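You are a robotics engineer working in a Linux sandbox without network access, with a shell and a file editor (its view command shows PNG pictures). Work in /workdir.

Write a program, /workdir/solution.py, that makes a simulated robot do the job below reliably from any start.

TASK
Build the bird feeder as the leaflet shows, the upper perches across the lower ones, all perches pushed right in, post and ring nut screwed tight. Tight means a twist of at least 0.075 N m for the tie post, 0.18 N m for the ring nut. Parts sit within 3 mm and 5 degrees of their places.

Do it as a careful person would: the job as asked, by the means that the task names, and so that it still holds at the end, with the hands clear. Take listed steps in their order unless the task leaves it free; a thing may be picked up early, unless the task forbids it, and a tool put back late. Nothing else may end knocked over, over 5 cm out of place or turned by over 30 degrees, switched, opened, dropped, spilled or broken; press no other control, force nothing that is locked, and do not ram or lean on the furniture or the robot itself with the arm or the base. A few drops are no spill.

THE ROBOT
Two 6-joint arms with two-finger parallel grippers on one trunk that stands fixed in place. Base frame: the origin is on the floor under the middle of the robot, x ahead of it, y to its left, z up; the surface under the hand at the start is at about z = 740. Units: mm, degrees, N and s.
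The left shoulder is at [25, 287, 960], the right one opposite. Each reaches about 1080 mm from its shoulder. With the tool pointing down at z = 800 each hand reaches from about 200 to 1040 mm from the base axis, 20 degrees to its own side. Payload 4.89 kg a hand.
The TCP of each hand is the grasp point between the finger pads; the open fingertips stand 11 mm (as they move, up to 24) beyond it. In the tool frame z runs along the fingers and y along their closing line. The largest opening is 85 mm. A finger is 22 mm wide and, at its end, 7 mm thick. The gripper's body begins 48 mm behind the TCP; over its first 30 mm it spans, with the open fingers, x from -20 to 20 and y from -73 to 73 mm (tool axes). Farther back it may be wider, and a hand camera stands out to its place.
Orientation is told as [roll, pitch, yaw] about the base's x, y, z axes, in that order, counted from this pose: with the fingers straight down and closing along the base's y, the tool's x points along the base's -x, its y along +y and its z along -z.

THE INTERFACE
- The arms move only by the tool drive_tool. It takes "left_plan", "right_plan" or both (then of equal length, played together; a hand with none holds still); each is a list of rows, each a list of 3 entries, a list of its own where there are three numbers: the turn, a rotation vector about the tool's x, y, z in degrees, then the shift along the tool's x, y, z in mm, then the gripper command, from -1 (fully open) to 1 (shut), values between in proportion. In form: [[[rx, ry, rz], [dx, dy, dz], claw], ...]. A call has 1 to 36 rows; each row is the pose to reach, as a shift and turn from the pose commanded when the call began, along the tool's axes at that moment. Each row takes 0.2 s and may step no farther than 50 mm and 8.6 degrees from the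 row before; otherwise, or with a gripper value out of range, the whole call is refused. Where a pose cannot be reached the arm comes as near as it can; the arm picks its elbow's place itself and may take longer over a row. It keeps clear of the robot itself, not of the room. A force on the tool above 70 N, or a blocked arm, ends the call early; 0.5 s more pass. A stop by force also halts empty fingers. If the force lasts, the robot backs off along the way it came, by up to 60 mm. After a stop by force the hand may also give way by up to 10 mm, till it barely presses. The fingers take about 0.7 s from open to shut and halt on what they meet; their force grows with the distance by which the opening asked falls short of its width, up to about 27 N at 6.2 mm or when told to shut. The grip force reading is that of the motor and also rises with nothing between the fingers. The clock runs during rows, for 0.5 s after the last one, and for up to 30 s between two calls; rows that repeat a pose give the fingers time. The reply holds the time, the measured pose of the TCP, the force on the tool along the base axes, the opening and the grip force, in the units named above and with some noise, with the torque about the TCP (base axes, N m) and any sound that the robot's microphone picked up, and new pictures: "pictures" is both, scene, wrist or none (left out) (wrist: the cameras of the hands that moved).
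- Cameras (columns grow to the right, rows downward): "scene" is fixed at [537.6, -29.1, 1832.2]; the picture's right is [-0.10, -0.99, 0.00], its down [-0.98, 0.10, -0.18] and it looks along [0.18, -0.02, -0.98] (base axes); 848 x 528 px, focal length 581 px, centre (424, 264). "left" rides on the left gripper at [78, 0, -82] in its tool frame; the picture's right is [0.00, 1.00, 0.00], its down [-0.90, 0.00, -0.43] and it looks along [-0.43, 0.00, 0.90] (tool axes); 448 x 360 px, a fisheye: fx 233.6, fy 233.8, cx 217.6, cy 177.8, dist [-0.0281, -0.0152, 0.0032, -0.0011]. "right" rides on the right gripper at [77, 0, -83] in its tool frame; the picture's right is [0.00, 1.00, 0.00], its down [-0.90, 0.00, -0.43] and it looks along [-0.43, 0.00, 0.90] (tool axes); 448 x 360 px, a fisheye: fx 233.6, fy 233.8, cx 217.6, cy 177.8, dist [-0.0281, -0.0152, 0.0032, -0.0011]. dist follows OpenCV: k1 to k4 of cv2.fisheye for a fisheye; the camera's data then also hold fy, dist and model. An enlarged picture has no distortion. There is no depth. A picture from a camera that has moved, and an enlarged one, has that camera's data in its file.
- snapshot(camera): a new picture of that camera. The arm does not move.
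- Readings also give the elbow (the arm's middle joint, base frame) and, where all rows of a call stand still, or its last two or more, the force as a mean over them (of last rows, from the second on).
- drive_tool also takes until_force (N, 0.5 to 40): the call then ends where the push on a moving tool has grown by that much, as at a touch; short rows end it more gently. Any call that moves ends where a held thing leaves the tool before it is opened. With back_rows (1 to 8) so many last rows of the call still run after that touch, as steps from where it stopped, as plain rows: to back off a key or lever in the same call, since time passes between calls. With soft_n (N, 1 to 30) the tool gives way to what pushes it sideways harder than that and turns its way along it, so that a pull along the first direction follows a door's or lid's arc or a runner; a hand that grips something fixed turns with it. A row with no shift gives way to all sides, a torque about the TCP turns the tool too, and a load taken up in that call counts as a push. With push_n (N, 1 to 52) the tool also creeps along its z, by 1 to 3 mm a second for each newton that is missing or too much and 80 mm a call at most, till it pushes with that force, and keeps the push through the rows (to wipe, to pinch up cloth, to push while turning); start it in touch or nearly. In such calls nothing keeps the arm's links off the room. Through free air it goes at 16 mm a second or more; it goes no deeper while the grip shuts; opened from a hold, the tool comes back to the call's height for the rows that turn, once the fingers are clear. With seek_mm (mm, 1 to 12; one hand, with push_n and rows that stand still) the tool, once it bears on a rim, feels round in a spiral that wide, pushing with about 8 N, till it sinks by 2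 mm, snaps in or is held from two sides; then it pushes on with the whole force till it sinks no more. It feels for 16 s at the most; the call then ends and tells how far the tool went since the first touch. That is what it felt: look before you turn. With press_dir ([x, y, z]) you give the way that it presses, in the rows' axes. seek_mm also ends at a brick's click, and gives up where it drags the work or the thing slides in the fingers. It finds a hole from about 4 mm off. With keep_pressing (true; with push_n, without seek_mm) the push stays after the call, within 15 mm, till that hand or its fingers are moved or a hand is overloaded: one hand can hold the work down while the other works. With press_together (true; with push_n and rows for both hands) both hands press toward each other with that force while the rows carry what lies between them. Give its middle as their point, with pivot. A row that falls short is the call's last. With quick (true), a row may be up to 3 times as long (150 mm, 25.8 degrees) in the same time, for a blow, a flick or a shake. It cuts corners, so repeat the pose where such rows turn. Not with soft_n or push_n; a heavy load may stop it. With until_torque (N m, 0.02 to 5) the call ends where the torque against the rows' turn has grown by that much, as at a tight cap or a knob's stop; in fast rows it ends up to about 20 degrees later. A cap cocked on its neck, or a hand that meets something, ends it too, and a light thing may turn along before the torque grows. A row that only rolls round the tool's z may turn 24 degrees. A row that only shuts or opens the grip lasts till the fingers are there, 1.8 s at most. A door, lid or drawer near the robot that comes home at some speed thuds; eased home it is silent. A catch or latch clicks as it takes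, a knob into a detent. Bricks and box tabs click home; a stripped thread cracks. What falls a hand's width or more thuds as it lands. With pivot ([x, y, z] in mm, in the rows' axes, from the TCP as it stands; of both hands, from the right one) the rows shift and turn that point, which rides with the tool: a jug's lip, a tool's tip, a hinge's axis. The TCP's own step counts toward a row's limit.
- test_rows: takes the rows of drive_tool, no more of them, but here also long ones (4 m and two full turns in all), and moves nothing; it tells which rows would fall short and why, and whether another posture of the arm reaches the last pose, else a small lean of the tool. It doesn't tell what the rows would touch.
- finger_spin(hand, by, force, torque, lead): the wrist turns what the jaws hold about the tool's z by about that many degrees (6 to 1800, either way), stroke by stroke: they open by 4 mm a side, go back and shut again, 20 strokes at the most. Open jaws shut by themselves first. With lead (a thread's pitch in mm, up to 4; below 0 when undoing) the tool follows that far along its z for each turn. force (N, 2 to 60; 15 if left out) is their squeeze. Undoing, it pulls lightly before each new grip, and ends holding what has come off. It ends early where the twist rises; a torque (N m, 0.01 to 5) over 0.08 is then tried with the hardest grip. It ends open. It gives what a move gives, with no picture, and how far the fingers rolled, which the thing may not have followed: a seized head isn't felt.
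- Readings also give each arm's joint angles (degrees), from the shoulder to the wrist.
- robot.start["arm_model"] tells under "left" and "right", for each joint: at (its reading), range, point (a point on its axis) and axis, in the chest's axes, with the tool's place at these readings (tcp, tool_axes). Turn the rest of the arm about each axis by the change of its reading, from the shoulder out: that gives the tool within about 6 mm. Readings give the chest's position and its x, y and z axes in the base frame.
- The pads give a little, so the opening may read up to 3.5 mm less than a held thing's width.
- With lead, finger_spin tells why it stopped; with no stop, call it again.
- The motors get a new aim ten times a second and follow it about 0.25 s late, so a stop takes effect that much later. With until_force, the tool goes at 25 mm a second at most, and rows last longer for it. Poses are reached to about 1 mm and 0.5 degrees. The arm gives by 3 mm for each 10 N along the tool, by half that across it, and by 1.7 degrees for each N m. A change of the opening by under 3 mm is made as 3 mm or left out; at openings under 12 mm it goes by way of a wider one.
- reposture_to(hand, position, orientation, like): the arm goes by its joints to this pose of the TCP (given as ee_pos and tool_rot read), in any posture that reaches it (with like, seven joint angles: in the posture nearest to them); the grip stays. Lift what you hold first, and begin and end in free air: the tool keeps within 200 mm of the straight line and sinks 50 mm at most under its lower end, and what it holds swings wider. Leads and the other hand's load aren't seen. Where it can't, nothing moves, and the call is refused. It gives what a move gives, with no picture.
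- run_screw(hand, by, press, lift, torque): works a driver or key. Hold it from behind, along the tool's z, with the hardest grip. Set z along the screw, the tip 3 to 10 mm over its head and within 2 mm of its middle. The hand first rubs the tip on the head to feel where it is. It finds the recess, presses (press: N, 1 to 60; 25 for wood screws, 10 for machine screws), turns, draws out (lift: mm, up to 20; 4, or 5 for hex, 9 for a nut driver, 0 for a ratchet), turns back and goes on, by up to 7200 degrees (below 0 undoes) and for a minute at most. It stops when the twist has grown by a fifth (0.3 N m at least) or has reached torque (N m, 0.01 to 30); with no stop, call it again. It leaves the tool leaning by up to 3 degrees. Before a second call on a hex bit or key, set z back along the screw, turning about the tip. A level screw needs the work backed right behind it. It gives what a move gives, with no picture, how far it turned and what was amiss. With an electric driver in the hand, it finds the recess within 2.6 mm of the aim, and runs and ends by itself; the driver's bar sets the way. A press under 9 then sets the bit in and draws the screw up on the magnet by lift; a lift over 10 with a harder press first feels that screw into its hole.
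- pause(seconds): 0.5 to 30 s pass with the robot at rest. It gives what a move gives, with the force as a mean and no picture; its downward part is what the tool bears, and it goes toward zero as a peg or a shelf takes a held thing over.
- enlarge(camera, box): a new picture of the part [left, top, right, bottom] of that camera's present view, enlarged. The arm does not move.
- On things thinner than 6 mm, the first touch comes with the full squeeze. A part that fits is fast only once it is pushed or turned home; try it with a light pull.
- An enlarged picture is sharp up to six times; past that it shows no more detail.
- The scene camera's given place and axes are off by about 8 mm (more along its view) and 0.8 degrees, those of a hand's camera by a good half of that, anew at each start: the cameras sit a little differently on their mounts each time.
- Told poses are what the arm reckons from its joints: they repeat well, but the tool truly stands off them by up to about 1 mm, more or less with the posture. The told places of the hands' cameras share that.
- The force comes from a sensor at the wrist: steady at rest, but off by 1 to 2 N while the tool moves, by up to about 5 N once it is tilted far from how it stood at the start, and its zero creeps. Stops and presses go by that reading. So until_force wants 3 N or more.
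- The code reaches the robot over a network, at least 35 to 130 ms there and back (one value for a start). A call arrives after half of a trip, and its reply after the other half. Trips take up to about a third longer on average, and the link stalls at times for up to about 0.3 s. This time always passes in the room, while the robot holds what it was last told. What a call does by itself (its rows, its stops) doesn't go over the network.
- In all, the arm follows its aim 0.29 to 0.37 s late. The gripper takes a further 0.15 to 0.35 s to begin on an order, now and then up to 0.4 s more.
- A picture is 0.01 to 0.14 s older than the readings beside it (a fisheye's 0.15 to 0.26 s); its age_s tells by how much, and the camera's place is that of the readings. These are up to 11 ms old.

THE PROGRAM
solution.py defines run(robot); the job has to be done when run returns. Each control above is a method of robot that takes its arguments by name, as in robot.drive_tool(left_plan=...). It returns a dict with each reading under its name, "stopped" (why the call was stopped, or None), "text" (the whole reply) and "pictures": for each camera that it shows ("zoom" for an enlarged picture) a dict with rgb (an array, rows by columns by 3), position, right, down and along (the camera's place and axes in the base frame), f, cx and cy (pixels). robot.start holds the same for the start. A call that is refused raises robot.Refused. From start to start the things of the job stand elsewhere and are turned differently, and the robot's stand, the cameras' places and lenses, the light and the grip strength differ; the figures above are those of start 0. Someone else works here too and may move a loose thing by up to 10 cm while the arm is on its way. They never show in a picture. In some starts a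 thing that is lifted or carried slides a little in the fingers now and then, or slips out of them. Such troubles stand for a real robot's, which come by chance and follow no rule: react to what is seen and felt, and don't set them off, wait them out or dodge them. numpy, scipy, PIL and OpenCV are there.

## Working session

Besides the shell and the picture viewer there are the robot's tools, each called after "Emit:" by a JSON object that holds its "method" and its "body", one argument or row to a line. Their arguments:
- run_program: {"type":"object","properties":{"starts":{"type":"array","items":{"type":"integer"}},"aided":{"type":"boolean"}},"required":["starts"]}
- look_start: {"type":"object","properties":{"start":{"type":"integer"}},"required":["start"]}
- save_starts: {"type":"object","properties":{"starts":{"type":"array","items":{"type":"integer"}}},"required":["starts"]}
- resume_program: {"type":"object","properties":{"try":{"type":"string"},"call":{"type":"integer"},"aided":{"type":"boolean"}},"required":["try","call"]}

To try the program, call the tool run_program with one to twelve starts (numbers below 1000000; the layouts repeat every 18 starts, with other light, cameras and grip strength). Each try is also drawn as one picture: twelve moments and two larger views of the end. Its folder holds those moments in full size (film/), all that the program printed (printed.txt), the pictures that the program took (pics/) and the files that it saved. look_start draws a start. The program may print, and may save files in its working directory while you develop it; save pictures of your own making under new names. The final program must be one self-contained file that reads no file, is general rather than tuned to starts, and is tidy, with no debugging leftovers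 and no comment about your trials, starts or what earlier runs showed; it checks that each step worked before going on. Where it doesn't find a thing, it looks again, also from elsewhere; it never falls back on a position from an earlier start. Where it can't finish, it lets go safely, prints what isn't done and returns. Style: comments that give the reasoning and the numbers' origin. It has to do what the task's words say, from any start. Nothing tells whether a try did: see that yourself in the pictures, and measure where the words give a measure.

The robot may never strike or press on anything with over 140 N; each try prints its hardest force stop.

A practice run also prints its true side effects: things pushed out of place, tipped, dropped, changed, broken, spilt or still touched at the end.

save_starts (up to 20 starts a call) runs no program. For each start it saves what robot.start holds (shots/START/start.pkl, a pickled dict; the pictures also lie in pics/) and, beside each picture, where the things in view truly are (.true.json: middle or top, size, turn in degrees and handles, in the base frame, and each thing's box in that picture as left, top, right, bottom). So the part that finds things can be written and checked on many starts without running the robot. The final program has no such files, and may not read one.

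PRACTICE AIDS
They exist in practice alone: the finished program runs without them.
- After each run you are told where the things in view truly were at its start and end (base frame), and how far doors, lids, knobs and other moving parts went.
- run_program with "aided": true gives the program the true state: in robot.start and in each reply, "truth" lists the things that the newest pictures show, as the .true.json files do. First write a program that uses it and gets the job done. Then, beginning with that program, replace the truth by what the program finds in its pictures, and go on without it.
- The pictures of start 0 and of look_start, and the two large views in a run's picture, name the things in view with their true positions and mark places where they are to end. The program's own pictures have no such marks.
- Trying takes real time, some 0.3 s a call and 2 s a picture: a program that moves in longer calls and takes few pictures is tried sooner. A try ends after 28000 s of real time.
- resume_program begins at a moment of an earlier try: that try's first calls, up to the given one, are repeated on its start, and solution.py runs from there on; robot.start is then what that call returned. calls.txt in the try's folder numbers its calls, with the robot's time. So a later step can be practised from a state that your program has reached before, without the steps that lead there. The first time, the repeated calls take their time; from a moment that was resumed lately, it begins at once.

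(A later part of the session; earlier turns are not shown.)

```bash
cd /workdir; cat src/c_vision.py
```

```text
# -------------------------------------------------------------------- vision
# A part is located by laying the lines of its shape onto the edges in a picture.

TABLE, TRAY, RACK_TOP = 740, 749, 756  # heights of what the parts lie on
SINK = 950  # a little above the rim of the sink beside the table
LIKELY, SURE = .3, .47  # fits of the right part score from 0.4 to 0.8, those on mere clutter up to about 0.3


def sample(image, xy):
    return cv2.remap(image, np.ascontiguousarray(xy, np.float32), None, cv2.INTER_LINEAR)


class Picture:
    """A picture without distortion, with its camera's pose (x right, y down, z along the view). Pure black is unseen."""

    def __init__(self, rgb, camera, f, centre):
        self.rgb, self.camera, self.f, self.centre = rgb, camera, f, np.asarray(centre, float)
        self.eye = camera[:3, 3]
        self.size = np.array(rgb.shape[1::-1])
        self.cells = {}

    @staticmethod
    def told(data):
        axes = Rotation.from_matrix(np.c_[data["right"], data["down"], data["along"]]).as_matrix()
        return Picture(np.maximum(data["rgb"], 1), pose(axes, data["position"]), data["f"], [data["cx"] - .5, data["cy"] - .5])

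    @staticmethod
    def stitched(tiles):
        """Pictures from one place, as one that looks straight down on the table at 2.2 pixels per mm, about their own."""
        def rays(picture):
            return np.c_[picture.f * np.eye(3, 2), np.r_[picture.centre, 1]] @ picture.camera[:3, :3].T

        eye = tiles[0].eye
        whole = Picture(np.zeros((1400, 2400, 3)), pose(np.c_[-Y, -X, -Z], eye), 2.2 * (eye[2] - TABLE), [1200, 1200])
        total = np.zeros((1400, 2400, 4), np.float32)
        for tile in tiles:
            # The tiles fade into each other, or their seams would pass for edges.
            weight = np.outer(*(np.bartlett(n) ** 4 for n in tile.size[::-1]))[..., None]
            layers = (np.dstack([tile.rgb, np.ones(weight.shape)]) * weight).astype(np.float32)
            total += cv2.warpPerspective(layers, rays(whole) @ np.linalg.inv(rays(tile)), tuple(whole.size))
        whole.rgb = (total[..., :3] / (total[..., 3:] + 1e-30)).round().astype(np.uint8)
        return whole

    def less(self, shape, T):
        """The picture with what a shape hides marked as unseen."""
        return Picture(self.rgb * ~self.silhouette(shape, T, 1)[..., None], self.camera, self.f, self.centre)

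    @cached_property
    def seen(self):
        return cv2.erode(self.rgb[..., 1], np.ones((7, 7))) > 0

    def seen_from(self, camera):
        return Picture(self.rgb, camera, self.f, self.centre)

    def project(self, points):
        p = apply(inv(self.camera), points)
        return p[..., :2] / np.maximum(p[..., 2:], 1) * self.f + self.centre

    def scale(self, point):
        """Pixels per mm at a point."""
        return self.f / max(apply(inv(self.camera), point)[2], 1)

    def at_height(self, xy, z):
        ray = np.r_[(np.asarray(xy) - self.centre) / self.f, 1] @ self.camera[:3, :3].T
        return self.eye + ray * (z - self.eye[2]) / ray[2]

    def around(self, point, radius):
        """The cut-out that shows what is within radius of a point."""
        middle, half = np.clip(self.project(point), 0, self.size), radius * self.scale(point) + 8
        (left, top), (right, bottom) = np.clip([middle - half, middle + half], 0, self.size).astype(int)
        return Picture(self.rgb[top:bottom, left:right], self.camera, self.f, self.centre - [left, top])

    def shrunk(self, times):
        times = max(1, round(times))
        rgb = cv2.resize(self.rgb, None, fx=1 / times, fy=1 / times, interpolation=cv2.INTER_AREA)
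        return Picture(rgb, self.camera, self.f / times, (self.centre + .5) / times - .5)

    @cached_property
    def coarse(self):
        """The picture at about a pixel per mm of the table."""
        return self.shrunk(self.scale(self.at_height(self.size / 2, TRAY)))

    @cached_property
    def steepness(self):
        """For each pixel, the sine of the angle at which it looks down."""
        rays = np.dstack(np.meshgrid(*(np.arange(n) - c for n, c in zip(self.size, self.centre)), self.f))
        return -unit(rays) @ self.camera[2, :3]

    def silhouette(self, shape, T, margin=0):
        mask = np.zeros(self.rgb.shape[:2], np.uint8)
        width = round(2 * margin * self.scale(T[:3, 3]))
        for corners in shape.solids:
            hull = cv2.convexHull(self.project(apply(T, corners)).round().astype(np.int32))
            cv2.fillConvexPoly(mask, hull, 1)
            if width:
                cv2.polylines(mask, [hull], True, 1, width)
        return mask > 0

    def without(self, known):
        """The picture with the edges of known things, given as (shape, pose), wiped out."""
        copy, free = self.seen_from(self.camera), np.ones(self.rgb.shape[:2], bool)
        for shape, T in known:
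            if not shape.clear:
                free &= ~self.silhouette(shape, T, 1)
        gx, gy, grain = self.slopes
        copy.slopes = gx * free[..., None], gy * free[..., None], grain
        return copy

    @cached_property
    def slopes(self):
        """Colour gradients, and their usual size. The root makes the grain equal in light and shade."""
        tone = cv2.GaussianBlur(np.sqrt(self.rgb.astype(np.float32) + 10), (0, 0), .9)
        gx, gy = (cv2.Sobel(tone, cv2.CV_32F, *d, scale=1 / 8) * self.seen[..., None] for d in ((1, 0), (0, 1)))
        return gx, gy, float(np.median(np.sqrt((gx ** 2 + gy ** 2).sum(2))[self.seen | ~self.seen.any()])) + .005

    @cached_property
    def colours(self):
        """Masks by colour. Hues are log ratios to green, set so that the table's wood reads alike in any light."""
        tone = np.log(cv2.blur(self.rgb, (3, 3)).astype(np.float32) + 4)
        light = tone[..., 1]
        red, blue = tone[..., 0] - light, tone[..., 2] - light
        wood = (red > 0) & (blue > -.75) & (blue < -.12)
        if wood.mean() > .1:
            # Under a warm light the walls and the floor pass as well; the wood is the yellower half.
            wood &= blue < blue[wood].mean()
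            red, blue = red - np.median(red[wood]) + .17, blue - np.median(blue[wood]) - .37
        around = cv2.resize(cv2.medianBlur(cv2.resize(self.rgb[..., 1], (128, 128)), 15), tuple(self.size))
        green, yellow = (red < -.15) & (blue < -.1), (red > -.05) & (blue < -.8)
        masks = {"green": green, "yellow": yellow, "wood": (red > 0) & (blue < -.19) & ~yellow,
                 "black": (light < np.log(around + 4.0) - .4) & ~green & ~yellow,
                 "white": (blue > -.19) & (light > np.median(light) - .2) & ~green, "any": ~green & ~yellow,
                 "grey": blue > -.09, "tan": (red > 0) & (blue < -.09) & ~yellow}
        return {name: mask & self.seen for name, mask in masks.items()}

    def coloured(self, kind, T, known):
        """The shares that have a part's colour: of its silhouette, and of a rim round that, less what is known."""
        inner, outer = (self.silhouette(kind.shape, T, margin) for margin in (0, 8))
        for other, at in known:
            outer &= ~self.silhouette(other, at, 2)
        return [self.colours[kind.colour][area].sum() / (area.sum() + 1) for area in (inner, outer & ~inner)]

    def lines(self, shape, T, blockers=(), every=1):
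        """The shape's line points that show: place, pixel, direction across the line, pixels per mm of shift."""
        points, directions = shape.outline(apply(inv(T), self.eye), every)
        points = apply(T, points)
        xy = self.project(points)
        normals = np.cross(directions @ T[:3, :3].T, unit(points - self.eye))
        keep = (xy > 3).all(1) & (xy < self.size - 4).all(1) & (norm(normals, axis=1) > .25)
        keep[keep] = self.seen[tuple(xy[keep].astype(int).T[::-1])]
        for other, at in blockers:
            keep[keep] = ~other.hides(apply(inv(at), points[keep]), apply(inv(at), self.eye))
        points, normals = points[keep], normals[keep]
        across = normals @ self.camera[:3, :2]
        length = norm(across, axis=1, keepdims=True)
        lever = normals / length * self.f / ((points - self.eye) @ self.camera[:3, 2:3])
        return points, xy[keep], across / length, lever

    def edges_near(self, xy, across, reach):
        """Offset, strength (0 to 1) and rise in brightness (-1 to 1) of the best edge within reach pixels of each line point."""
        steps = np.arange(-reach - 1, reach + 2)
        track = xy[:, None] + steps[:, None] * across[:, None]
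        along = (across[:, ::-1] * [1, -1])[:, None]
        gx, gy = (sum(sample(g, track + k * along) for k in (-2, 0, 2)) / 3 for g in self.slopes[:2])
        nx, ny = across.T[:, :, None, None]
        slope = gx * nx + gy * ny
        power = norm(slope, axis=2)
        clean = np.maximum(power - norm(gx * ny - gy * nx, axis=2) - self.slopes[2], 0)[:, 1:-1]
        before, here, after = power[:, :-2], power[:, 1:-1], power[:, 2:]
        peak = (here >= before) & (here > after)
        offset = steps[1:-1] + peak * .5 * (before - after) / np.minimum(before - 2 * here + after, -1e-6)
        strength = peak * clean / (clean + 3 * self.slopes[2])
        best = np.arange(len(xy)), np.argmax(strength * np.exp(-(offset / reach) ** 2), axis=1)
        return offset[best], strength[best], strength[best] * unit(slope[:, 1:-1][best]).sum(1) / np.sqrt(3)

    def edge_cells(self, cell):
        """Edge strength in eight directions, pooled over cells; less its local mean, so clutter does not count."""
        if cell not in self.cells:
            gx, gy, grain = self.slopes
            xx, xy, yy = ((a * b).sum(2) for a, b in ((gx, gx), (gx, gy), (gy, gy)))
            maps = []
            for a in np.arange(8) * np.pi / 8:
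                c, s = float(np.cos(a)), float(np.sin(a))
                power = np.maximum(c * c * xx + 2 * c * s * xy + s * s * yy, 0)
                clean = np.maximum(np.sqrt(power) - 1.5 * np.sqrt(np.maximum(xx + yy - power, 0)) - grain, 0)
                clean = cv2.dilate(cv2.blur(clean / (clean + 3 * grain), (3, 3)), np.ones((cell | 1, cell | 1)))
                pooled = cv2.blur(clean, (cell, cell))[cell // 2::cell, cell // 2::cell]
                maps.append(pooled - .7 * cv2.blur(pooled, (9, 9)))
            self.cells[cell] = np.array(maps)
        return self.cells[cell]

    def votes(self, shape, poses, cell, n, blockers=()):
        """For each pose, how well its lines meet edges when it is slid by up to n cells each way."""
        padded = np.pad(self.edge_cells(cell), ((0, 0), (n, n), (n, n)))
        windows = np.lib.stride_tricks.sliding_window_view(padded, (2 * n + 1, 2 * n + 1), (1, 2))
        for T in poses:
            _, xy, across, _ = self.lines(shape, T, blockers, every=len(shape.points) // 450 + 1)
            direction = np.round(np.arctan2(across[:, 1], across[:, 0]) / np.pi * 8).astype(int) % 8
            u, v = np.minimum((xy + .5) // cell, np.array(windows.shape[2:0:-1]) - 1).astype(int).T
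            yield windows[direction, v, u].sum(0) / (len(xy) + 10)

    def search(self, shape, poses, radius, spread, step, blockers=()):
        """Slides each pose over the picture in steps, by up to radius; (vote, pose) at its best place, best first.

        spread (3x3) weighs the shifts in space that would give the same shift in the picture.
        """
        middle = apply(poses[0], shape.middle)
        cell = max(2, round(step * self.scale(middle)))
        n = int(radius * self.scale(middle) / cell) + 1
        J = (self.project(middle + np.eye(3)) - self.project(middle)).T
        to_space = spread @ J.T @ np.linalg.inv(J @ spread @ J.T)
        found = []
        for T, votes in zip(poses, self.votes(shape, poses, cell, n, blockers)):
            dv, du = np.unravel_index(votes.argmax(), votes.shape)
            found.append((float(votes.max()), shift(to_space @ (np.array([du, dv]) - n) * cell) @ T))
        return sorted(found, key=lambda f: -f[0])

    def likeness(self, shape, poses, height, within):
        """For each pixel, the best vote for one of the poses (with their middle at that height) lying there."""
        cell, n = 2 if shape.radius < 30 else 3, 22  # the perspective is taken to be the same over a tile of n cells each way
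        rows, columns = self.edge_cells(cell).shape[1:]
        tiles = list(itertools.product(range(n, rows + n, 2 * n + 1), range(n, columns + n, 2 * n + 1)))
        spots = [self.at_height(np.array([u, v]) * cell, height) for v, u in tiles]
        trials = [(tile, shift(spot * [1, 1, 0]) @ T) for tile, spot in zip(tiles, spots) if within(spot, 70) for T in poses]
        best = np.zeros((rows + 2 * n + 1, columns + 2 * n + 1), np.float32)
        for ((v, u), _), votes in zip(trials, self.votes(shape, [T for _, T in trials], cell, n)):
            tile = best[v - n:v + n + 1, u - n:u + n + 1]
            np.maximum(tile, votes, out=tile)
        return cv2.resize(best, None, fx=cell, fy=cell)[:self.size[1], :self.size[0]]


class Fit:
    """A shape's pose in a picture, refined from start by least squares on its edges.

    What is known beforehand: the pose is near expected, within sigma (three shifts, three turns) about frame.
    score is the share of the shape's lines that lie on a clear edge; holds tells if that bears the expectation out.
    """

    def __init__(self, picture, shape, start, expected, frame, sigma, blockers=(), reaches=(8, 6, 4, 3, 2, 2)):
        self.pose, self.score, self.merit, self.count, self.holds = start, 0.0, -1.0, 0, False
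        # A blurred camera moves edges up to a pixel to their dark side, which would pass for nearness: a seventh unknown.
        prior = np.diag(1 / np.square(np.r_[sigma, .6]))
        for reach in reaches:
            points, xy, across, lever = picture.lines(shape, self.pose, blockers)
            if len(xy) < 20:
                return
            offset, strength, rise = picture.edges_near(xy, across, reach)
            off = np.r_[six(inv(frame) @ self.pose @ inv(expected) @ frame), 0]
            here = frame @ shift(off[:3])
            lever = lever @ frame[:3, :3]
            J = np.c_[lever, np.radians(np.cross(apply(inv(here), points), lever)), rise]
            step = np.zeros(7)
            for _ in range(4):
                # Neighbouring points share their errors, so each counts for less than its half pixel of scatter.
                w = .4 * strength / (1 + ((offset - J @ step) / (.3 * reach)) ** 2) ** 2
                step = np.linalg.solve(J.T @ (J * w[:, None]) + prior, J.T @ (w * offset) - prior @ off)
            self.pose = about(here, motion(step[:6])) @ self.pose
        self.count = len(xy)
        self.score = float(np.sum(strength * np.exp(-(offset - J @ step) ** 2)) / (len(xy) + 10))
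        self.merit = self.score - .004 * float(off @ prior @ off)
        # Near a known pose less evidence is needed, and least for a clear tube, whose inner edges are faint.
        self.holds = self.score > (.16 if shape.clear else .26)


def locate(picture, shape, expected, frame, sigma, blockers=(), tries=24, keep=4):
    """The best Fit near an expected pose. It starts from many poses, as parallel edges can trap a single start."""
    sigma = np.asarray(sigma, float)
    draws = np.random.default_rng(0).uniform(-1.6, 1.6, (tries, 6)) * sigma
    draws[0] = 0
    spread = frame[:3, :3] @ np.diag(sigma[:3] ** 2) @ frame[:3, :3].T
    poses = [about(frame, motion(d)) @ expected for d in draws]
    found = picture.search(shape, poses, 3.5 * sigma[:3].max(), spread, min(shape.radius / 22, 2), blockers)
    starts = [expected] + [T for _, T in found[:keep]]
    return max((Fit(picture, shape, T, expected, frame, sigma, blockers) for T in starts), key=lambda fit: fit.merit)


def resting_poses(kind, up, floor):
    """The kind lying on a level floor with the given direction up, middle over the origin, in 6 degree steps of turn."""
    lying = turn(unit(np.cross(up, Z) if abs(up[2]) < 1 else X) * angle(up, Z)) @ shift(-kind.shape.middle)
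    lying = shift(Z * (floor - apply(lying, kind.shape.corners)[:, 2].min())) @ lying
    repeats = sum(np.allclose(S[:3, :3] @ up, up) for S in kind.alike)
    return [turn(Z * a) @ lying for a in np.arange(0, 360 / repeats, 6 if repeats < ROUND else 360)]


def grounded(kind, T, eye):
    """One view tells little of a part's distance, so it is slid along the line of sight to a height where it can lie."""
    lowest, sight = apply(T, kind.shape.corners)[:, 2].min(), unit(apply(T, kind.shape.middle) - eye)
    floor = TRAY if kind is FOOT else np.clip(lowest, TABLE, RACK_TOP + 10)
    return shift(sight * (floor - lowest) / min(sight[2], -.3)) @ T


def overlap(a, at_a, b, at_b):
    """Do two shapes claim the same space, or one stand within the other?"""
    apart = norm(apply(at_a, a.middle) - apply(at_b, b.middle))
    if apart > a.radius + b.radius:
        return False
    if a is b and apart < .9 * np.ptp(a.corners, axis=0).min():
        return True
    for shape, other, T in ((a, b, inv(at_b) @ at_a), (b, a, inv(at_a) @ at_b)):
        if np.mean(other.distance(apply(T, shape.points[::7])) < -.5) > .04:
            return True
    return False


def near_alike(kind, A, B, mm, degrees):
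    """Are two poses of a part the same, within limits, if its symmetry is allowed for?"""
    if norm(apply(A, kind.shape.middle) - apply(B, kind.shape.middle)) > mm:
        return False
    if len(kind.alike) == ROUND:
        axis = six(kind.alike[1])[3:]
        return angle(A[:3, :3] @ axis, B[:3, :3] @ axis) < degrees
    return any(np.trace((inv(A) @ B @ S)[:3, :3]) > 1 + 2 * np.cos(np.radians(degrees)) for S in kind.alike)


def recognise(picture, kind, ups, spot, known):
    """The best Fit of a part that lies near a spot with one of the given directions up, or None.

    known: (shape, pose) of what is accounted for. Their edges are no evidence for another part.
    """
    shape = kind.shape
    near = picture.around(spot, 2.1 * shape.radius + 10)
    if near.size.min() < 24:
        return None
    known = [(other, T) for other, T in known if norm(apply(T, other.middle) - spot) < other.radius + 2 * shape.radius + 150]
    near = near.shrunk(near.scale(spot) * shape.radius / 110).without(known)
    blockers = [(other, T) for other, T in known if other.radius > 40 and not other.clear]
    floor = (RACK_TOP if kind is PERCH else TRAY) - 3
    # A part that lies across a tray's rim leans, the more the smaller it is.
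    lean, fits = min(22, 600 / shape.radius), []
    for leans in ([Z * 0], [rot(Z * a) @ X * lean for a in range(0, 360, 60)]):
        trials = []
        for up in ups:
            poses = [shift(spot * [1, 1, 0]) @ T for T in resting_poses(kind, up, floor)[::1 + len(leans) // 6]]
            poses = [about(shift(apply(T, shape.middle)), turn(way)) @ T for T in poses for way in leans]
            found, taken = near.search(shape, poses, shape.radius, np.diag([1, 1, 1e-4]), shape.radius / 25), []
            for vote, T in found[:10]:
                if vote > .75 * found[0][0] and not any(near_alike(kind, T, other, 8, 14) for _, other in taken):
                    taken.append((vote, T))
            trials += taken[:3]
        trials.sort(key=lambda trial: -trial[0])
        for vote, T in trials[:10]:
            if vote < .6 * trials[0][0]:
                break
            for _ in range(2):
                fit = locate(near, shape, T, shift(apply(T, shape.middle)), [3, 3, 5, .4 * lean, .4 * lean, 3], blockers, 30, 2)
                T = fit.pose = grounded(kind, fit.pose, near.eye)
                if fit.score < .2:
                    break
            if fit.count and not any(overlap(shape, T, *other) for other in known):
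                shown = fit.count / (len(near.lines(shape, T)[0]) + 1)
                filled, spilt = picture.coarse.coloured(kind, T, known)
                # A plain side of a part fits many things, so a view with few lines counts for less.
                plain = min(len(shape.outline(apply(inv(T), near.eye))[0]) / (.5 * len(shape.points)), 1) ** .6
                fit.merit = fit.score * min(shown / .6, 1) * plain - max(0, .25 - filled)
                # The dark green parts' inner edges hardly show, but their colour is theirs alone.
                fit.merit += .3 * (filled - spilt - .4) * (kind.colour == "green")
                fits.append(fit)
        if not .25 < max((fit.merit for fit in fits), default=0) < SURE or shape.radius > 90:
            break
    return max(fits, key=lambda fit: fit.merit, default=None)


def find(pictures, kind, wanted, known, within, upset=False):
    """Fits of up to wanted parts of a kind that lie loose in any of the pictures, best first.

    within(point, margin) tells whether a part may lie at a point. upset: one may have fallen or been knocked over.
    """
    shape, fits, smaller = kind.shape, [], [picture.coarse for picture in pictures]
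    width = int(min(shape.radius, 60) * smaller[0].scale(smaller[0].at_height(smaller[0].size / 2, TRAY))) | 1
    telling = kind.colour in ("green", "yellow")
    # Edges alone are weak evidence, so a part without a telling colour is first sought as it usually lies.
    for ups, least in [(kind.ups, LIKELY)] if telling else [(kind.ups[:1], LIKELY), (kind.ups[1:] * upset, SURE)]:
        if len(fits) >= wanted or not ups:
            break
        poses = [T for up in ups for T in resting_poses(kind, up, TRAY)]
        height, looks = apply(poses[0], shape.middle)[2], 0
        lures = [coarse.colours[kind.colour].astype(np.float32) if telling else
                 coarse.without(known).likeness(shape, poses[::1 + len(poses) // 20], height, within) for coarse in smaller]
        # A flat view shows a part's flanks, which lures more than its top does, but it is the worse view.
        for lure, coarse in zip(lures, smaller):
            lure *= coarse.steepness
            for other, T in known:
                lure[coarse.silhouette(other, T, 3 * telling)] = 0
        for _ in range(400):
            heats = np.array([cv2.blur(lure, (width, width)) if telling else lure for lure in lures])
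            k, row, column = np.unravel_index(heats.argmax(), heats.shape)
            sure = [(shape, fit.pose) for fit in fits if fit.merit > SURE]
            if len(sure) >= wanted or heats.max() < .04 or looks >= 12 + 4 * wanted:
                break
            spot = smaller[k].at_height([column, row], height)
            looks += within(spot, 20)
            fit = within(spot, 20) and recognise(pictures[k], kind, ups, spot, known + sure)
            if fit and fit.merit > least and within(apply(fit.pose, shape.middle), 10):
                rivals = [other for other in fits if overlap(shape, fit.pose, shape, other.pose)]
                if all(other.merit < fit.merit for other in rivals):
                    fits = [other for other in fits if other not in rivals] + [fit]
                if fit.merit > SURE and fit in fits:
                    # What was found may be a neighbour of what drew the look, so the spot stays open.
                    for lure, coarse in zip(lures, smaller):
                        lure[coarse.silhouette(shape, fit.pose, 3)] = 0
                    continue
            cv2.circle(lures[k], (int(column), int(row)), int(.7 * width), 0, -1)
    return sorted(fits, key=lambda fit: -fit.merit)[:wanted]


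def depth_in(mask):
    """For each cell of the table's grid, how many mm it lies inside a mask."""
    return 4 * cv2.distanceTransform(mask.astype(np.uint8), cv2.DIST_L2, 5)


class Table:
    """The table top, from a left and a right picture of it: its front edge, its ends, and where it is bare.

    The left end is at a wall, the right one at a sink. leaflet is the pose of the card that stands on it.
    """

    def __init__(self, pictures):
        self.xs, self.ys = np.arange(480, 1240, 4.0), np.arange(-800, 800, 4.0)
        self.grid = block(self.xs, self.ys, (0,)).reshape(len(self.xs), -1, 3)

        def where(colour):
            left, right = (sample(picture.coarse.colours[colour].astype(np.uint8), picture.coarse.project(self.grid + Z * TABLE))
                           for picture in pictures)
            # Seams and knots are no obstacles, hence the median.
            return cv2.medianBlur(np.where(self.grid[..., 1] > 0, left, right), 5) > 0

        wood, tan, grey = where("wood"), where("tan"), where("grey")  # tan takes in the wood's glossy stripes
        # Under a part there is whichever shows nearest to it, wood or tray.
        self.bare = cv2.medianBlur((depth_in(~tan) < depth_in(~grey)).astype(np.uint8), 7) > 0
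        # The trays leave a rim of bare wood along the front edge, and the floor before it has none.
        self.front = self.xs[np.argmax(tan[:, np.abs(self.ys) < 400].mean(1) > .6)]
        along = self.ys[wood[(self.xs > self.front) & (self.xs < self.front + 400)].mean(0) > .4]
        if np.ptp(np.r_[along, 0]) < 800 or self.front > 800:
            raise Trouble("the table is not to be made out")
        self.end, self.wall = along.min(), along.max()
        self.leaflet = self._card((where("white") & (self.ys > self.end) & (self.ys < self.wall)).astype(np.float32) - wood)

    def _card(self, whiteness):
        """Its lower edge is where a band as wide as the card is white, with wood before it and at its ends."""
        band = np.full((13, 113), -.6, np.float32)
        band[:5], band[5:, 4:-4] = -1, 1
        best = (-np.inf,)
        for yaw in range(-25, 26):  # it faces the robot
            turning = cv2.getRotationMatrix2D((200, 130), -yaw, 1)
            scores = cv2.filter2D(cv2.warpAffine(whiteness, turning, whiteness.shape[::-1]), -1, band, anchor=(56, 5))
            row, column = np.unravel_index(scores.argmax(), scores.shape)
            best = max(best, (scores.max(), yaw, *cv2.invertAffineTransform(turning) @ [column, row - .5, 1]))
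        _, yaw, column, row = best
        return pose(rot(Z * yaw), [self.xs[0] + 4 * row, self.ys[0] + 4 * column, TABLE])

    def off_ends(self, points):
        """How far points are from the wall and the sink. Both end about level with the table's front edge."""
        x, y, z = np.moveaxis(points, -1, 0)
        return np.maximum(np.minimum(self.wall - y, np.maximum(y - self.end, z - SINK)), self.front - 40 - x)

    def holds(self, point, margin):
        """May a part lie at this point? Not right at the ends, whose lines would pass for a perch or a post."""
        x, y = point[:2]
        return bool(min(x - self.front, self.front + 560 - x, y - self.end - 50, self.wall - 50 - y) > -margin)
```

```bash
cd /workdir; cat src/d_arm.py src/e_plan.py
```

```text
# ---------------------------------------------------------------------- arms
# Link lengths are those of robot.start["arm_model"]; the right arm is the left one's mirror image.
# The program works out the joints itself, so that it knows where the wrist and forearm go.

LEFT, RIGHT = 1, -1
DOWN = np.diag([-1.0, 1, -1])
PAN = np.array([60, 420, 960.0])
STRAIGHT = np.array([[-1.0, 0, 0], [0, 0, -1], [0, -1, 0]])  # the tool's axes with all joints at zero
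# The joints' ranges less a margin; that also keeps the elbow and the wrist off their singular postures.
LOWEST, HIGHEST = np.array([[-120, -85, 14, -55, 22, -166], [120, 105, 155, 262, 158, 166]])
BALL = 56  # radius of the balls that enclose the arm's links
WIDEST = 85


def swivel(axis, degrees):
    a, K = np.radians(degrees)[..., None, None], np.cross(np.eye(3), axis)
    return np.eye(3) + np.sin(a) * K + (1 - np.cos(a)) * (K @ K)


def mirror(side, poses):
    flip = np.array([1, side, 1, 1])
    return poses * flip * flip[:, None]


def joints_for(side, tools):
    """Joint angles, elbow up, for any array of tool poses; NaN where the arm does not reach."""
    tools = mirror(side, tools)
    x, y, z = np.moveaxis(tools[..., :3, 3] - 242 * tools[..., :3, 2] - PAN, -1, 0)
    with np.errstate(invalid="ignore"):
        out = np.sqrt(x * x + y * y - 134 ** 2)
        pan = -np.arctan2(y, x) - np.arctan2(134, out)
        R = swivel(Z, np.degrees(pan)) @ tools[..., :3, :3] @ STRAIGHT
        pitch = np.arctan2(R[..., 0, 1], R[..., 2, 1])
        u, v = out - 100 * np.cos(pitch), z + 100 * np.sin(pitch)
        elbow = np.arccos((u * u + v * v - 425 ** 2 - 392 ** 2) / (2 * 425 * 392))
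        lift = np.arctan2(u, v) - np.arctan2(392 * np.sin(elbow), 425 + 392 * np.cos(elbow))
        q = np.degrees(np.stack([pan, lift, elbow, (lift + elbow - pitch + 1.3) % (2 * np.pi) - 1.3,
                                 np.arccos(R[..., 1, 1]), np.arctan2(R[..., 1, 0], -R[..., 1, 2])], -1))
    return np.where(((q > LOWEST) & (q < HIGHEST)).all(-1, keepdims=True), q, np.nan)


def forward(side, q):
    """The tool's pose and the centres of the arm's balls, for any array of joint angles."""
    pan, lift, elbow, pitch, yaw, roll = np.moveaxis(q, -1, 0)
    plane = swivel(Z, -pan)
    upper, fore, link = (plane @ swivel(Y, a) for a in (lift, lift + elbow, lift + elbow - pitch))
    R = link @ swivel(X, yaw) @ swivel(Y, roll) @ STRAIGHT
    aside = 134 * plane[..., 1]
    legs = [(425 * upper[..., 2], 5), (aside, 2), (392 * fore[..., 2], 6), (-aside, 2), (100 * link[..., 0], 2), (50 * R[..., 2], 1)]
    balls = (PAN - aside)[..., None, :] + np.cumsum(np.stack([leg / n for leg, n in legs for _ in range(n)], -2), -2)
    tools = np.zeros(pan.shape + (4, 4))
    tools[..., :3, :3], tools[..., :3, 3], tools[..., 3, 3] = R, balls[..., -1, :] + 192 * R[..., 2], 1
    return mirror(side, tools), balls * [1, side, 1]


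def fingertip(gap):
    """How far the fingertips stand beyond the TCP: 11 mm when open, 24 mm when nearly shut."""
    return 24 - 13 * (max(gap / 2 - 4.6, 0) / 37.9) ** 2.1


def hand_boxes(narrow, wide):
    """(low, high) corners, in tool axes and on the +y side, of the hand as it moves between two openings."""
    inner, outer, near, far = narrow / 2, wide / 2, fingertip(wide), fingertip(narrow)
    return np.array([[(-11, inner, near - 37.5), (11, outer + 7.5, far)],  # pad
                     [(-8, inner + 7, near - 37.5), (8, outer + 15, far - 12)],  # back of the finger
                     [(-19.5, inner + 1.5, near - 60), (19.5, outer + 31, far - 38.5)],  # knuckle
                     [(-20, -75, -85), (20, 61 + .28 * outer, -48)],  # palm and linkage
                     [(-38, -38, -142), (38, 38, -78)],  # body
                     [(-59, -20, -126), (-37, 20, -78)],  # block at its back
                     [(37, -21, -125), (111, 21, -69)]])  # camera


@lru_cache(None)
def hand_shape(gap):
    return Shape(mirrored([block(*box.T) for box in hand_boxes(gap, gap)[:6]], 1), step=8)


def eased(steps):
    """Shares of a way that is so many full steps long, with shorter steps at both ends."""
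    n = int(steps) + 3 if steps > 2 else int(steps) + 1
    weights = np.minimum(np.minimum(np.arange(n), np.arange(n)[::-1]) + 1, 3)
    return np.cumsum(weights) / weights.sum()


class Arm:
    """One arm with its hand and camera.

    load: the thing it holds. taken, hold: that thing's pose in tool axes, as it was gripped and as it was last seen.
    goal: where it is to go, in the dish's axes.
    width: the opening that the jaws shut to. aimed: where the tool would stand if nothing pushed on it.
    """

    def __init__(self, robot, side):
        self.robot, self.side, self.name = robot, side, "left" if side == LEFT else "right"
        self.read(robot.start)
        self.asked = self.width = self.gap
        self.load = self.taken = self.hold = self.goal = None
        self.lens = {key: value for key, value in robot.start["pictures"][self.name].items() if key != "rgb"}
        self.camera = inv(self.tool) @ Picture.told(robot.start["pictures"][self.name]).camera
        self.mount = np.eye(4)  # from the camera's told place to its true one, in tool axes

    def read(self, reply):
        position, angles, joints, self.force, self.torque = (np.array(reply[f"{self.name}_{key}"]) for key in (
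            "ee_pos", "tool_rot", "joint angles", "contact_force", "wrist_torque"))
        self.gap = float(reply[f"{self.name}_finger_gap"])
        self.tool = self.aimed = pose(Rotation.from_euler("xyz", angles, degrees=True).as_matrix() @ DOWN, position)
        self.joints = np.delete(joints, 2)  # the third reading is a joint that this arm does not have
        return reply

    def drive(self, poses, **options):
        """Goes through the poses; returns the last reply."""
        while True:
            # In free air the rows are reckoned from the measured pose, so that errors do not add up.
            rows = [six(inv(self.aimed if self.is_pressing else self.tool) @ T) for T in poses[:36]]
            # Past half a turn a rotation vector flips, so a new call begins before that.
            rows = list(itertools.takewhile(lambda row: norm(row[3:]) < 170, rows))
            claw = float(np.clip(1 - 2 * self.asked / WIDEST, -1, 1))
            plan = [[row[3:].tolist(), row[:3].tolist(), claw] for row in rows]
            reply = self.read(self.robot.drive_tool(**{self.name + "_plan": plan}, **options))
            reached, poses = poses[len(rows) - 1], poses[len(rows):]
            if not reply["stopped"] and "push_n" not in options:
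                self.aimed = reached
            if self.load:
                self.load.pose = self.tool @ self.hold
                if self.is_empty:
                    raise Trouble(f"the {self.load.kind.name} slipped out of the {self.name} hand")
            if reply["stopped"] or not poses or not self.is_at(reached, 6):
                return reply

    @property
    def hand(self):
        """The hand as something that hides things from a camera."""
        return hand_shape(round(self.gap)), self.tool

    @property
    def is_empty(self):
        return self.gap < self.width - 5

    @property
    def is_pressing(self):
        """The arm gives by 1.5 to 3 mm for each 10 N, so that a push shows as a lag behind its aim."""
        return 1.5 < norm((self.aimed - self.tool)[:3, 3]) < 25 and norm(self.force) > 5

    @property
    def grasp(self):
        """The present hold on the load, in the form that grasps_of gives."""
        return inv(self.hold)[None], np.array([self.width]), np.zeros(1)

    def is_at(self, target, mm):
        off = six(inv(self.tool) @ target)
        return norm(off[:3]) < mm and norm(off[3:]) < 1.4

    def line(self, target, step):
        """Poses along the straight way to a target; rows may be 50 mm and 8.6 degrees long, and these stay under that."""
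        way = six(inv(self.tool) @ target)
        return [self.tool @ motion(way * share) for share in eased(max(norm(way[:3]) / step, norm(way[3:]) / 7))]

    def follow(self, poses):
        """Moves through free air. The last pose is repeated so that the arm is at rest when it is read."""
        reply = self.drive(poses + poses[-1:])
        if reply["stopped"] or not self.is_at(poses[-1], 8):
            raise Trouble(f"the {self.name} arm was stopped on its way ({reply['stopped'] or 'fell short'})")

    def move(self, target, step=25):
        self.follow(self.line(target, step))

    def feel(self, target, force, step):
        """Moves until the push has grown by force; returns the mm that are left of the way."""
        way = unit(target[:3, 3] - self.tool[:3, 3])
        self.drive(self.line(target, step), until_force=force)
        return float((target[:3, 3] - self.tool[:3, 3]) @ way)

    def grip(self, gap):
        if self.is_pressing:
            # The push is eased off first, or the hand would lunge as it lets go.
            self.drive([self.tool] * 2)
        self.asked, self.aimed = gap, self.tool
        self.drive([self.tool])

    def open_to(self, gap):
        if self.asked == 0 or abs(gap - self.gap) > 2:
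            self.grip(gap)

    def seek(self, way, width, force):
        """Pushes along a way and feels round for a hole."""
        self.drive([self.tool] * 2, push_n=force, seek_mm=width, press_dir=(way @ self.tool[:3, :3]).tolist())

    def tighten(self, torque):
        """Spins what the jaws hold down a thread of 1 mm pitch; tells whether the twist rose well above torque."""
        stalls = 0
        for _ in range(7):  # a call makes about three turns, and the threads take about six
            # A good third more leaves room for the sensor's error.
            stop = self.read(self.robot.finger_spin(hand=self.name, by=1800, force=20, torque=1.2 * torque + .022, lead=1))["stopped"]
            stalls += bool(stop)
            if "torque asked for" in (stop or ""):
                return True
            if stalls == 3:
                # A weak grip slips before that, and the reply tells at what twist.
                return any(float(twist) > 1.1 * torque for twist in re.findall(r"about ([\d.]+) N m", stop))
        return False

    def picture(self, point, radius):
        """An enlarged picture of what is within radius of a point."""
        x, y, z = apply(inv(self.tool @ self.mount @ self.camera), point)
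        off_axis = np.arctan2(np.hypot(x, y), z)
        bent = off_axis * (1 + np.dot(self.lens["dist"], off_axis ** np.array([2, 4, 6, 8])))
        middle = np.array([self.lens["cx"], self.lens["cy"]]) + self.lens["f"] * bent * unit(np.array([x, y]))
        # A box of under 75 px would be enlarged more than six times, which shows no more.
        half = np.clip(self.lens["f"] * np.arctan(radius / norm([x, y, z])), 38, 150)
        middle = np.clip(middle, half, np.array([448, 360]) - half)
        box = np.r_[middle - half, middle + half].astype(int).tolist()
        told = Picture.told(self.robot.enlarge(camera=self.name, box=box)["pictures"]["zoom"])
        return told.seen_from(about(self.tool, self.mount) @ told.camera)

    def overview(self):
        """A picture of all the table that lies before the fingers, from tiles of 22 degrees that overlap a little."""
        self.open_to(WIDEST)
        eye = (self.tool @ self.camera)[:3, 3]
        tiles = [self.picture(eye + rot(-Y * pitch) @ rot(X * aside) @ Z * -500, 100) for pitch in (2, 20, 38) for aside in range(-38, 39, 19)]
        return Picture.stitched(tiles).less(*self.hand)
# ------------------------------------------------------------------ planning

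STANDOFF = 65  # this far ahead of the TCP a part is in the middle of the hand camera's picture
OPEN = 11  # the jaws open this much wider than what they take: 5 mm a side, several times the error of a look
TRANSIT = 835  # above the tallest loose part but the post, in case something lies where it was not seen


class Thing:
    """A part and where it is; measured tells that it was seen from nearby as it lies.

    home is its place in the dish's axes once it is built in, and done tells that it was checked there.
    """

    def __init__(self, kind, at):
        self.kind, self.pose, self.measured, self.home, self.done = kind, at, False, None, False

    @property
    def middle(self):
        return apply(self.pose, self.kind.shape.middle)

    @property
    def lowest(self):
        return apply(self.pose, self.kind.shape.corners)[:, 2].min()

    @property
    def cloud(self):
        return apply(self.pose, self.kind.shape.skin)


def box_distance(points, boxes):
    """For each point, how far it is outside the nearest box (a little less near corners)."""
    points, low, high = np.ascontiguousarray(points.T), boxes[:, 0, :, None], boxes[:, 1, :, None]
    return np.maximum(low - points, points - high).max(1).min(0)


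def hand_distance(points, tool, boxes):
    points = apply(inv(tool), points)
    points[:, 1] = np.abs(points[:, 1])
    return box_distance(points, boxes)


def swept(boxes):
    """The boxes as they come in along the tool's z from the standoff."""
    return boxes - np.array([Z * STANDOFF, Z * 0])


def box_corners(boxes):
    corners = boxes[:, np.indices((2, 2, 2)).reshape(3, 8).T, [0, 1, 2]].reshape(-1, 3)
    return np.vstack([corners, corners * [1, -1, 1]])


def arm_cloud(side, tool, gap):
    """Points all over an arm and its hand, for the other one to keep clear of."""
    points = [apply(tool, hand_shape(round(gap)).skin), apply(tool, block((37, 62, 87, 111), (-21, 0, 21), (-125, -97, -69)))]
    q = joints_for(side, tool)
    if not np.isnan(q[0]):
        points.append((forward(side, q)[1][:, None] + BALL * unit(block(*[(-3, -1, 1, 3)] * 3))).reshape(-1, 3))
    return np.vstack(points)


class Room:
    """What an arm has to keep clear of: clouds of points, the table top, and what stands at its ends."""

    def __init__(self, clouds, table):
        self.points, self.table = np.vstack(clouds), table
        self.tree = cKDTree(self.points)
        cells, cell_of = np.unique(np.round(self.points / 20), axis=0, return_inverse=True)
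        self.cells, self.cell_of = cells * 20, cell_of.ravel()

    def _nearest(self, distance, enough):
        # No point is more than 18 mm from the middle of its cell, so most cells need no closer look.
        return distance(self.points[(distance(self.cells) < enough + 18)[self.cell_of]]).min(initial=enough)

    def hand_slack(self, tool, boxes, enough):
        aside = self.table.off_ends(apply(tool, box_corners(boxes))).min() - 15  # the table's ends are known to about that
        return min(self._nearest(lambda points: hand_distance(points, tool, boxes), enough), aside)

    def load_slack(self, shape, at, enough):
        box = np.array([[shape.corners.min(0), shape.corners.max(0)]])
        return self._nearest(lambda points: box_distance(apply(inv(at), points), box), enough)

    def arm_slack(self, balls, enough):
        apart = self.tree.query(balls, distance_upper_bound=BALL + enough)[0].min()
        return min(apart, balls[:, 2].min() - TRAY, self.table.off_ends(balls).min(), BALL + enough) - BALL


@lru_cache(None)
def grasps_of(kind):
    """Ways to hold a kind of part: the tool's poses in the part's axes, the widths, and how poor each hold is."""
    shape, found = kind.shape, []
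    # A round part that lies low can be taken aslant only by a corner of the pads, so poorer holds are kept for it.
    poorer = 3.5 if len(kind.alike) == ROUND else 2
    for closing, width, best in kind.pinches:
        u, tip = np.roll(closing, 1), fingertip(width)
        face = best + block(np.arange(-35, 36.0), np.arange(-35, 36.0), (0,)) @ np.array([u, np.cross(closing, u), closing])
        for side, depth in itertools.product((-1, 1), (-.45, .45)):
            face = face[shape.distance(face + closing * side * (width / 2 + depth)) * depth > 0]
        step = float(np.clip(np.sqrt(len(face)) / 8, 2, 6))
        offsets = list(itertools.product(np.arange(-4, 5) * step, np.arange(-30, 16, step)))
        # Nothing else of the part may come within 1.5 mm of the hand, on the way in or when it has shut.
        boxes = np.vstack([hand_boxes(width + 4, width + 4), swept(hand_boxes(width + OPEN, width + OPEN))]) + [[-1.5], [1.5]]
        for degrees, roll in itertools.product(range(0, 360, 15), (1, -1)):
            along = rot(closing * degrees) @ u
            frame = pose(np.c_[np.cross(closing * roll, along), closing * roll, along], best)
            touch, choices = apply(inv(frame), face)[:, ::2], []
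            for offset in offsets:
                on = touch - offset
                on = on[(np.abs(on[:, 0]) < 10) & (on[:, 1] < tip - 1) & (on[:, 1] > tip - 34)]
                if len(on) > min(.15 * len(face), 30):
                    x, z = on.mean(0)
                    # Good: a wide patch, near the best place, on the middle of the pad's front half.
                    choices.append((7 / np.sqrt(on.var(0).sum()) + 6 / np.sqrt(len(on)) + norm([x, z] + np.array(offset)) / 14
                                    + abs(x) / 8 + max(tip - z - 15, 0) / 8 + max(6 - tip + z, 0) / 2, offset))
            depths = set()
            for cost, (x, z) in sorted(choices):
                tool = frame @ shift([x, 0, z])
                key = (z, np.sign(x) if abs(x) > step else 0)
                if key not in depths and cost < min(choices)[0] + poorer and hand_distance(shape.skin, tool, boxes).min() > 0:
                    depths.add(key)
                    found.append((tool, width, cost))
    return tuple(np.array(column) for column in zip(*found))


class Site:
    """A place where a hand is to hold a part.

    poses: the part's poses to choose from. way: motions that the held part goes through, the first being none.
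    floor: how low a finger may go. extra(tools): a further cost, if any. bias: a cost for each of the poses.
    """

    def __init__(self, poses, way, room, floor=TRAY, extra=None, bias=0):
        self.poses, self.way, self.room = np.array(poses), np.array(way), room
        self.floor, self.extra, self.bias = floor, extra, bias

    def path(self, tools):
        return np.concatenate([(tools @ shift(-Z * STANDOFF))[..., None, :, :], self.way @ tools[..., None, :, :]], -3)

    def strain(self, side, tools, widths):
        """The part of the cost that can be had for all tool poses at once: reach, joint limits, height above the floor."""
        cost = np.full(tools.shape[:2], np.inf)
        for width in np.unique(widths):
            pick = (tools[..., 2, 2] < -.2) & (widths == width)[:, None]
            T = tools[pick]
            q = joints_for(side, self.path(T))
            heights = T[:, 2, :3] @ box_corners(hand_boxes(width, width + OPEN)).T + T[:, 2, 3:]
            low = heights.min(1, initial=np.inf)
            c = (np.maximum(1 - np.minimum(q - LOWEST, HIGHEST - q) / 18, 0) ** 2).sum(2).max(1, initial=0) * 2
            c += np.maximum(TRAY + 2.5 - low, 0) / 2 + (1 + T[:, 2, 2]) ** 2 * 2 + np.abs(q[:, 1, 5]) / 600
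            c += self.extra(T) if self.extra else 0
            smooth = np.abs(np.diff(q, axis=1)).max((1, 2), initial=0) < 100
            cost[pick] = np.where(smooth & (low > self.floor + 1), c, np.inf)
        return cost + self.bias

    def crowding(self, side, tool, width, least=1):
        """The rest of the cost: it rises as hand or arm come within 8 mm of anything, and they have to keep the least."""
        path = self.path(tool)
        empty, holding = swept(hand_boxes(width, width + OPEN)), hand_boxes(width, width)
        # The palm and the camera are known less well than the fingers, and move more when the tool turns.
        for boxes in (empty, holding):
            boxes[3:] += np.array([[-2], [2]]) * (1 + least)
        slack = self.room.arm_slack(forward(side, joints_for(side, path))[1].reshape(-1, 3), 30) / 3
        for k, T in enumerate(path[1:]):
            if slack > least:
                slack = min(slack, self.room.hand_slack(T, holding if k else empty, 8))
        return (8 - min(slack, 8)) ** 2 / 12 if slack > least else np.inf


def choose(side, grasps, sites, limit=np.inf):
    """The grasp that suits all the sites best: (cost, width, tool pose at each site, number of the pose taken there).

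    None if there is none under the limit. Clearances are slow to reckon, so only the front runner's are.
    """
    holds, widths, poor = grasps
    tools = [site.poses[None] @ holds[:, None] for site in sites]
    costs = [site.strain(side, T, widths) for site, T in zip(sites, tools)]
    done = [np.zeros(cost.shape, bool) for cost in costs]
    total = poor + sum(cost.min(1) for cost in costs)
    for _ in range(8000):
        g = total.argmin()
        if not total[g] < limit:
            break
        taken = [int(cost[g].argmin()) for cost in costs]
        open_ = [s for s, v in enumerate(taken) if not done[s][g, v]]
        if not open_:
            return float(total[g]), float(widths[g]), [T[g, v] for T, v in zip(tools, taken)], taken
        s, v = open_[0], taken[open_[0]]
        done[s][g, v] = True
        # A grasp is chosen with a mm to spare, so that it still serves when it has turned out a little otherwise.
        costs[s][g, v] += sites[s].crowding(side, tools[s][g, v], widths[g], int(len(holds) > 1))
        total[g] = poor[g] + sum(cost[g].min() for cost in costs)
    return None


def handiness(side, grasps, site, poses):
    """For each pose in which a part might lie in the open, the cost of taking it from there to a site."""
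    holds, widths, poor = grasps
    tools = site.poses[None] @ holds[:, None]
    strains = site.strain(side, tools, widths)
    costs = poor + strains.min(1)
    for g in np.flatnonzero(np.isfinite(costs)):
        costs[g] += site.crowding(side, tools[g, strains[g].argmin()], widths[g])
    best = np.argsort(costs)[:150]
    tools, lying = poses[None] @ holds[best, None], Site(poses, [np.eye(4)], None)
    strains = lying.strain(side, tools, widths[best])
    able = np.isfinite(strains)
    balls = forward(side, joints_for(side, lying.path(tools[able])))[1]
    strains[able] += np.where(np.minimum(balls[..., 2] - TRAY, site.room.table.off_ends(balls)).min((1, 2)) > BALL + 12, 0, np.inf)
    return (costs[best, None] + strains).min(0)


def route(arm, target, room, margin=25):
    """Poses from where an arm is to a target, by straight runs in joint space between a few trial postures.

    The way keeps margin mm from everything and stays above TRANSIT, except close to its ends. What the hand
    carries stays over the table, where it can be picked up again if it slips; an empty hand stays off the trunk.
    """
    side, ends = arm.side, np.array([arm.tool, target])
    nearest = room.table.front + 20 - 12 * (25 - margin) if arm.load else 320
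    q_ends = joints_for(side, ends)
    if np.isnan(q_ends[0, 0]):
        q_ends[0] = arm.joints
    if np.isnan(q_ends[1, 0]):
        raise Trouble(f"the {arm.name} arm does not reach where it should go")
    boxes = hand_boxes(arm.gap, arm.gap)
    corners = box_corners(boxes)
    if arm.load:
        corners = np.vstack([corners, apply(arm.hold, arm.load.kind.shape.corners)])

    def slack(tool, balls):
        points = apply(tool, corners)
        least = min(room.hand_slack(tool, boxes, margin), room.arm_slack(balls, margin), room.table.off_ends(points).min())
        if arm.load:
            least = min(least, room.load_slack(arm.load.kind.shape, tool @ arm.hold, margin))
        return np.array([least - margin, points[:, 2].min() - TRANSIT, tool[0, 3] - nearest])

    short = [np.minimum(slack(T, balls), 0) - 2 for T, balls in zip(*forward(side, q_ends))]

    def is_free(q):
        tool, balls = forward(side, q)
        away = [np.maximum(norm(tool[:3, 3] - T[:3, 3]) - np.array([35, 0, 0]), 0) for T in ends]
        allowed = [np.minimum(s + np.array([.25, .5, .2]) * mm, 0) for s, mm in zip(short, away)]
        return (slack(tool, balls) >= np.minimum(*allowed)).all()

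    def length(a, b):
        """In rows: joint speeds that keep the tool under 40 mm and 7 degrees a row."""
        return np.sqrt((((b - a) / [2.5, 3, 4, 7, 7, 7]) ** 2).sum(-1))

    def run(a, b, steps):
        return a + (b - a) * steps[:, None]

    random = np.random.default_rng(0)
    vias = [shift(Z * up - unit(np.r_[T[:2, 3] - PAN[:2] * [1, side], 0]) * back) @ T
            for T in ends for up in (0, 50, 110, 190, 280) for back in (0, 70, 150) if up or back]
    nodes = np.vstack([q_ends, joints_for(side, np.array(vias))])
    nodes = nodes[~np.isnan(nodes[:, 0])]
    checked = {}
    for extra in (0, 40, 120):
        a, b = nodes[random.integers(len(nodes), size=(2, extra))]
        blends = np.clip(a + (b - a) * random.random((extra, 6)) + random.normal(0, [4, 6, 8, 15, 15, 15], (extra, 6)), LOWEST, HIGHEST)
        nodes = np.vstack([nodes] + [q for q in blends if is_free(q)])
        graph = length(nodes[:, None], nodes) + 1
        while True:
            for (i, j), free in checked.items():
                if not free:
                    graph[i, j] = graph[j, i] = np.inf
            distance, before = dijkstra(graph, indices=1, return_predecessors=True)
            if np.isinf(distance[0]):
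                break
            chain = [0]
            while chain[-1] != 1:
                chain.append(int(before[chain[-1]]))
            for i, j in zip(chain, chain[1:]):
                if (i, j) not in checked:
                    steps = np.linspace(0, 1, int(2.5 * graph[i, j]) + 2)[1:]
                    checked[i, j] = all(is_free(q) for q in random.permutation(run(nodes[i], nodes[j], steps)))
                if not checked[i, j]:
                    break
            else:
                return rows_along(side, nodes[chain], ends)
    if margin > 10:
        return route(arm, target, room, margin - 8)
    raise Trouble(f"there is no free way for the {arm.name} arm")


def rows_along(side, postures, ends):
    """Tool poses, a row apart, along straight runs between postures; they slow down at each corner."""
    poses = []
    for a, b in zip(postures, postures[1:]):
        fine = forward(side, np.linspace(a, b, 30))[0]
        steps = np.abs([norm(six(inv(A) @ B).reshape(2, 3), axis=1) for A, B in zip(fine, fine[1:])]) / [40, 7]
        poses += list(forward(side, a + (b - a) * eased(steps.max() * 29)[:, None])[0])
    return poses[:-1] + [ends[1]]
```

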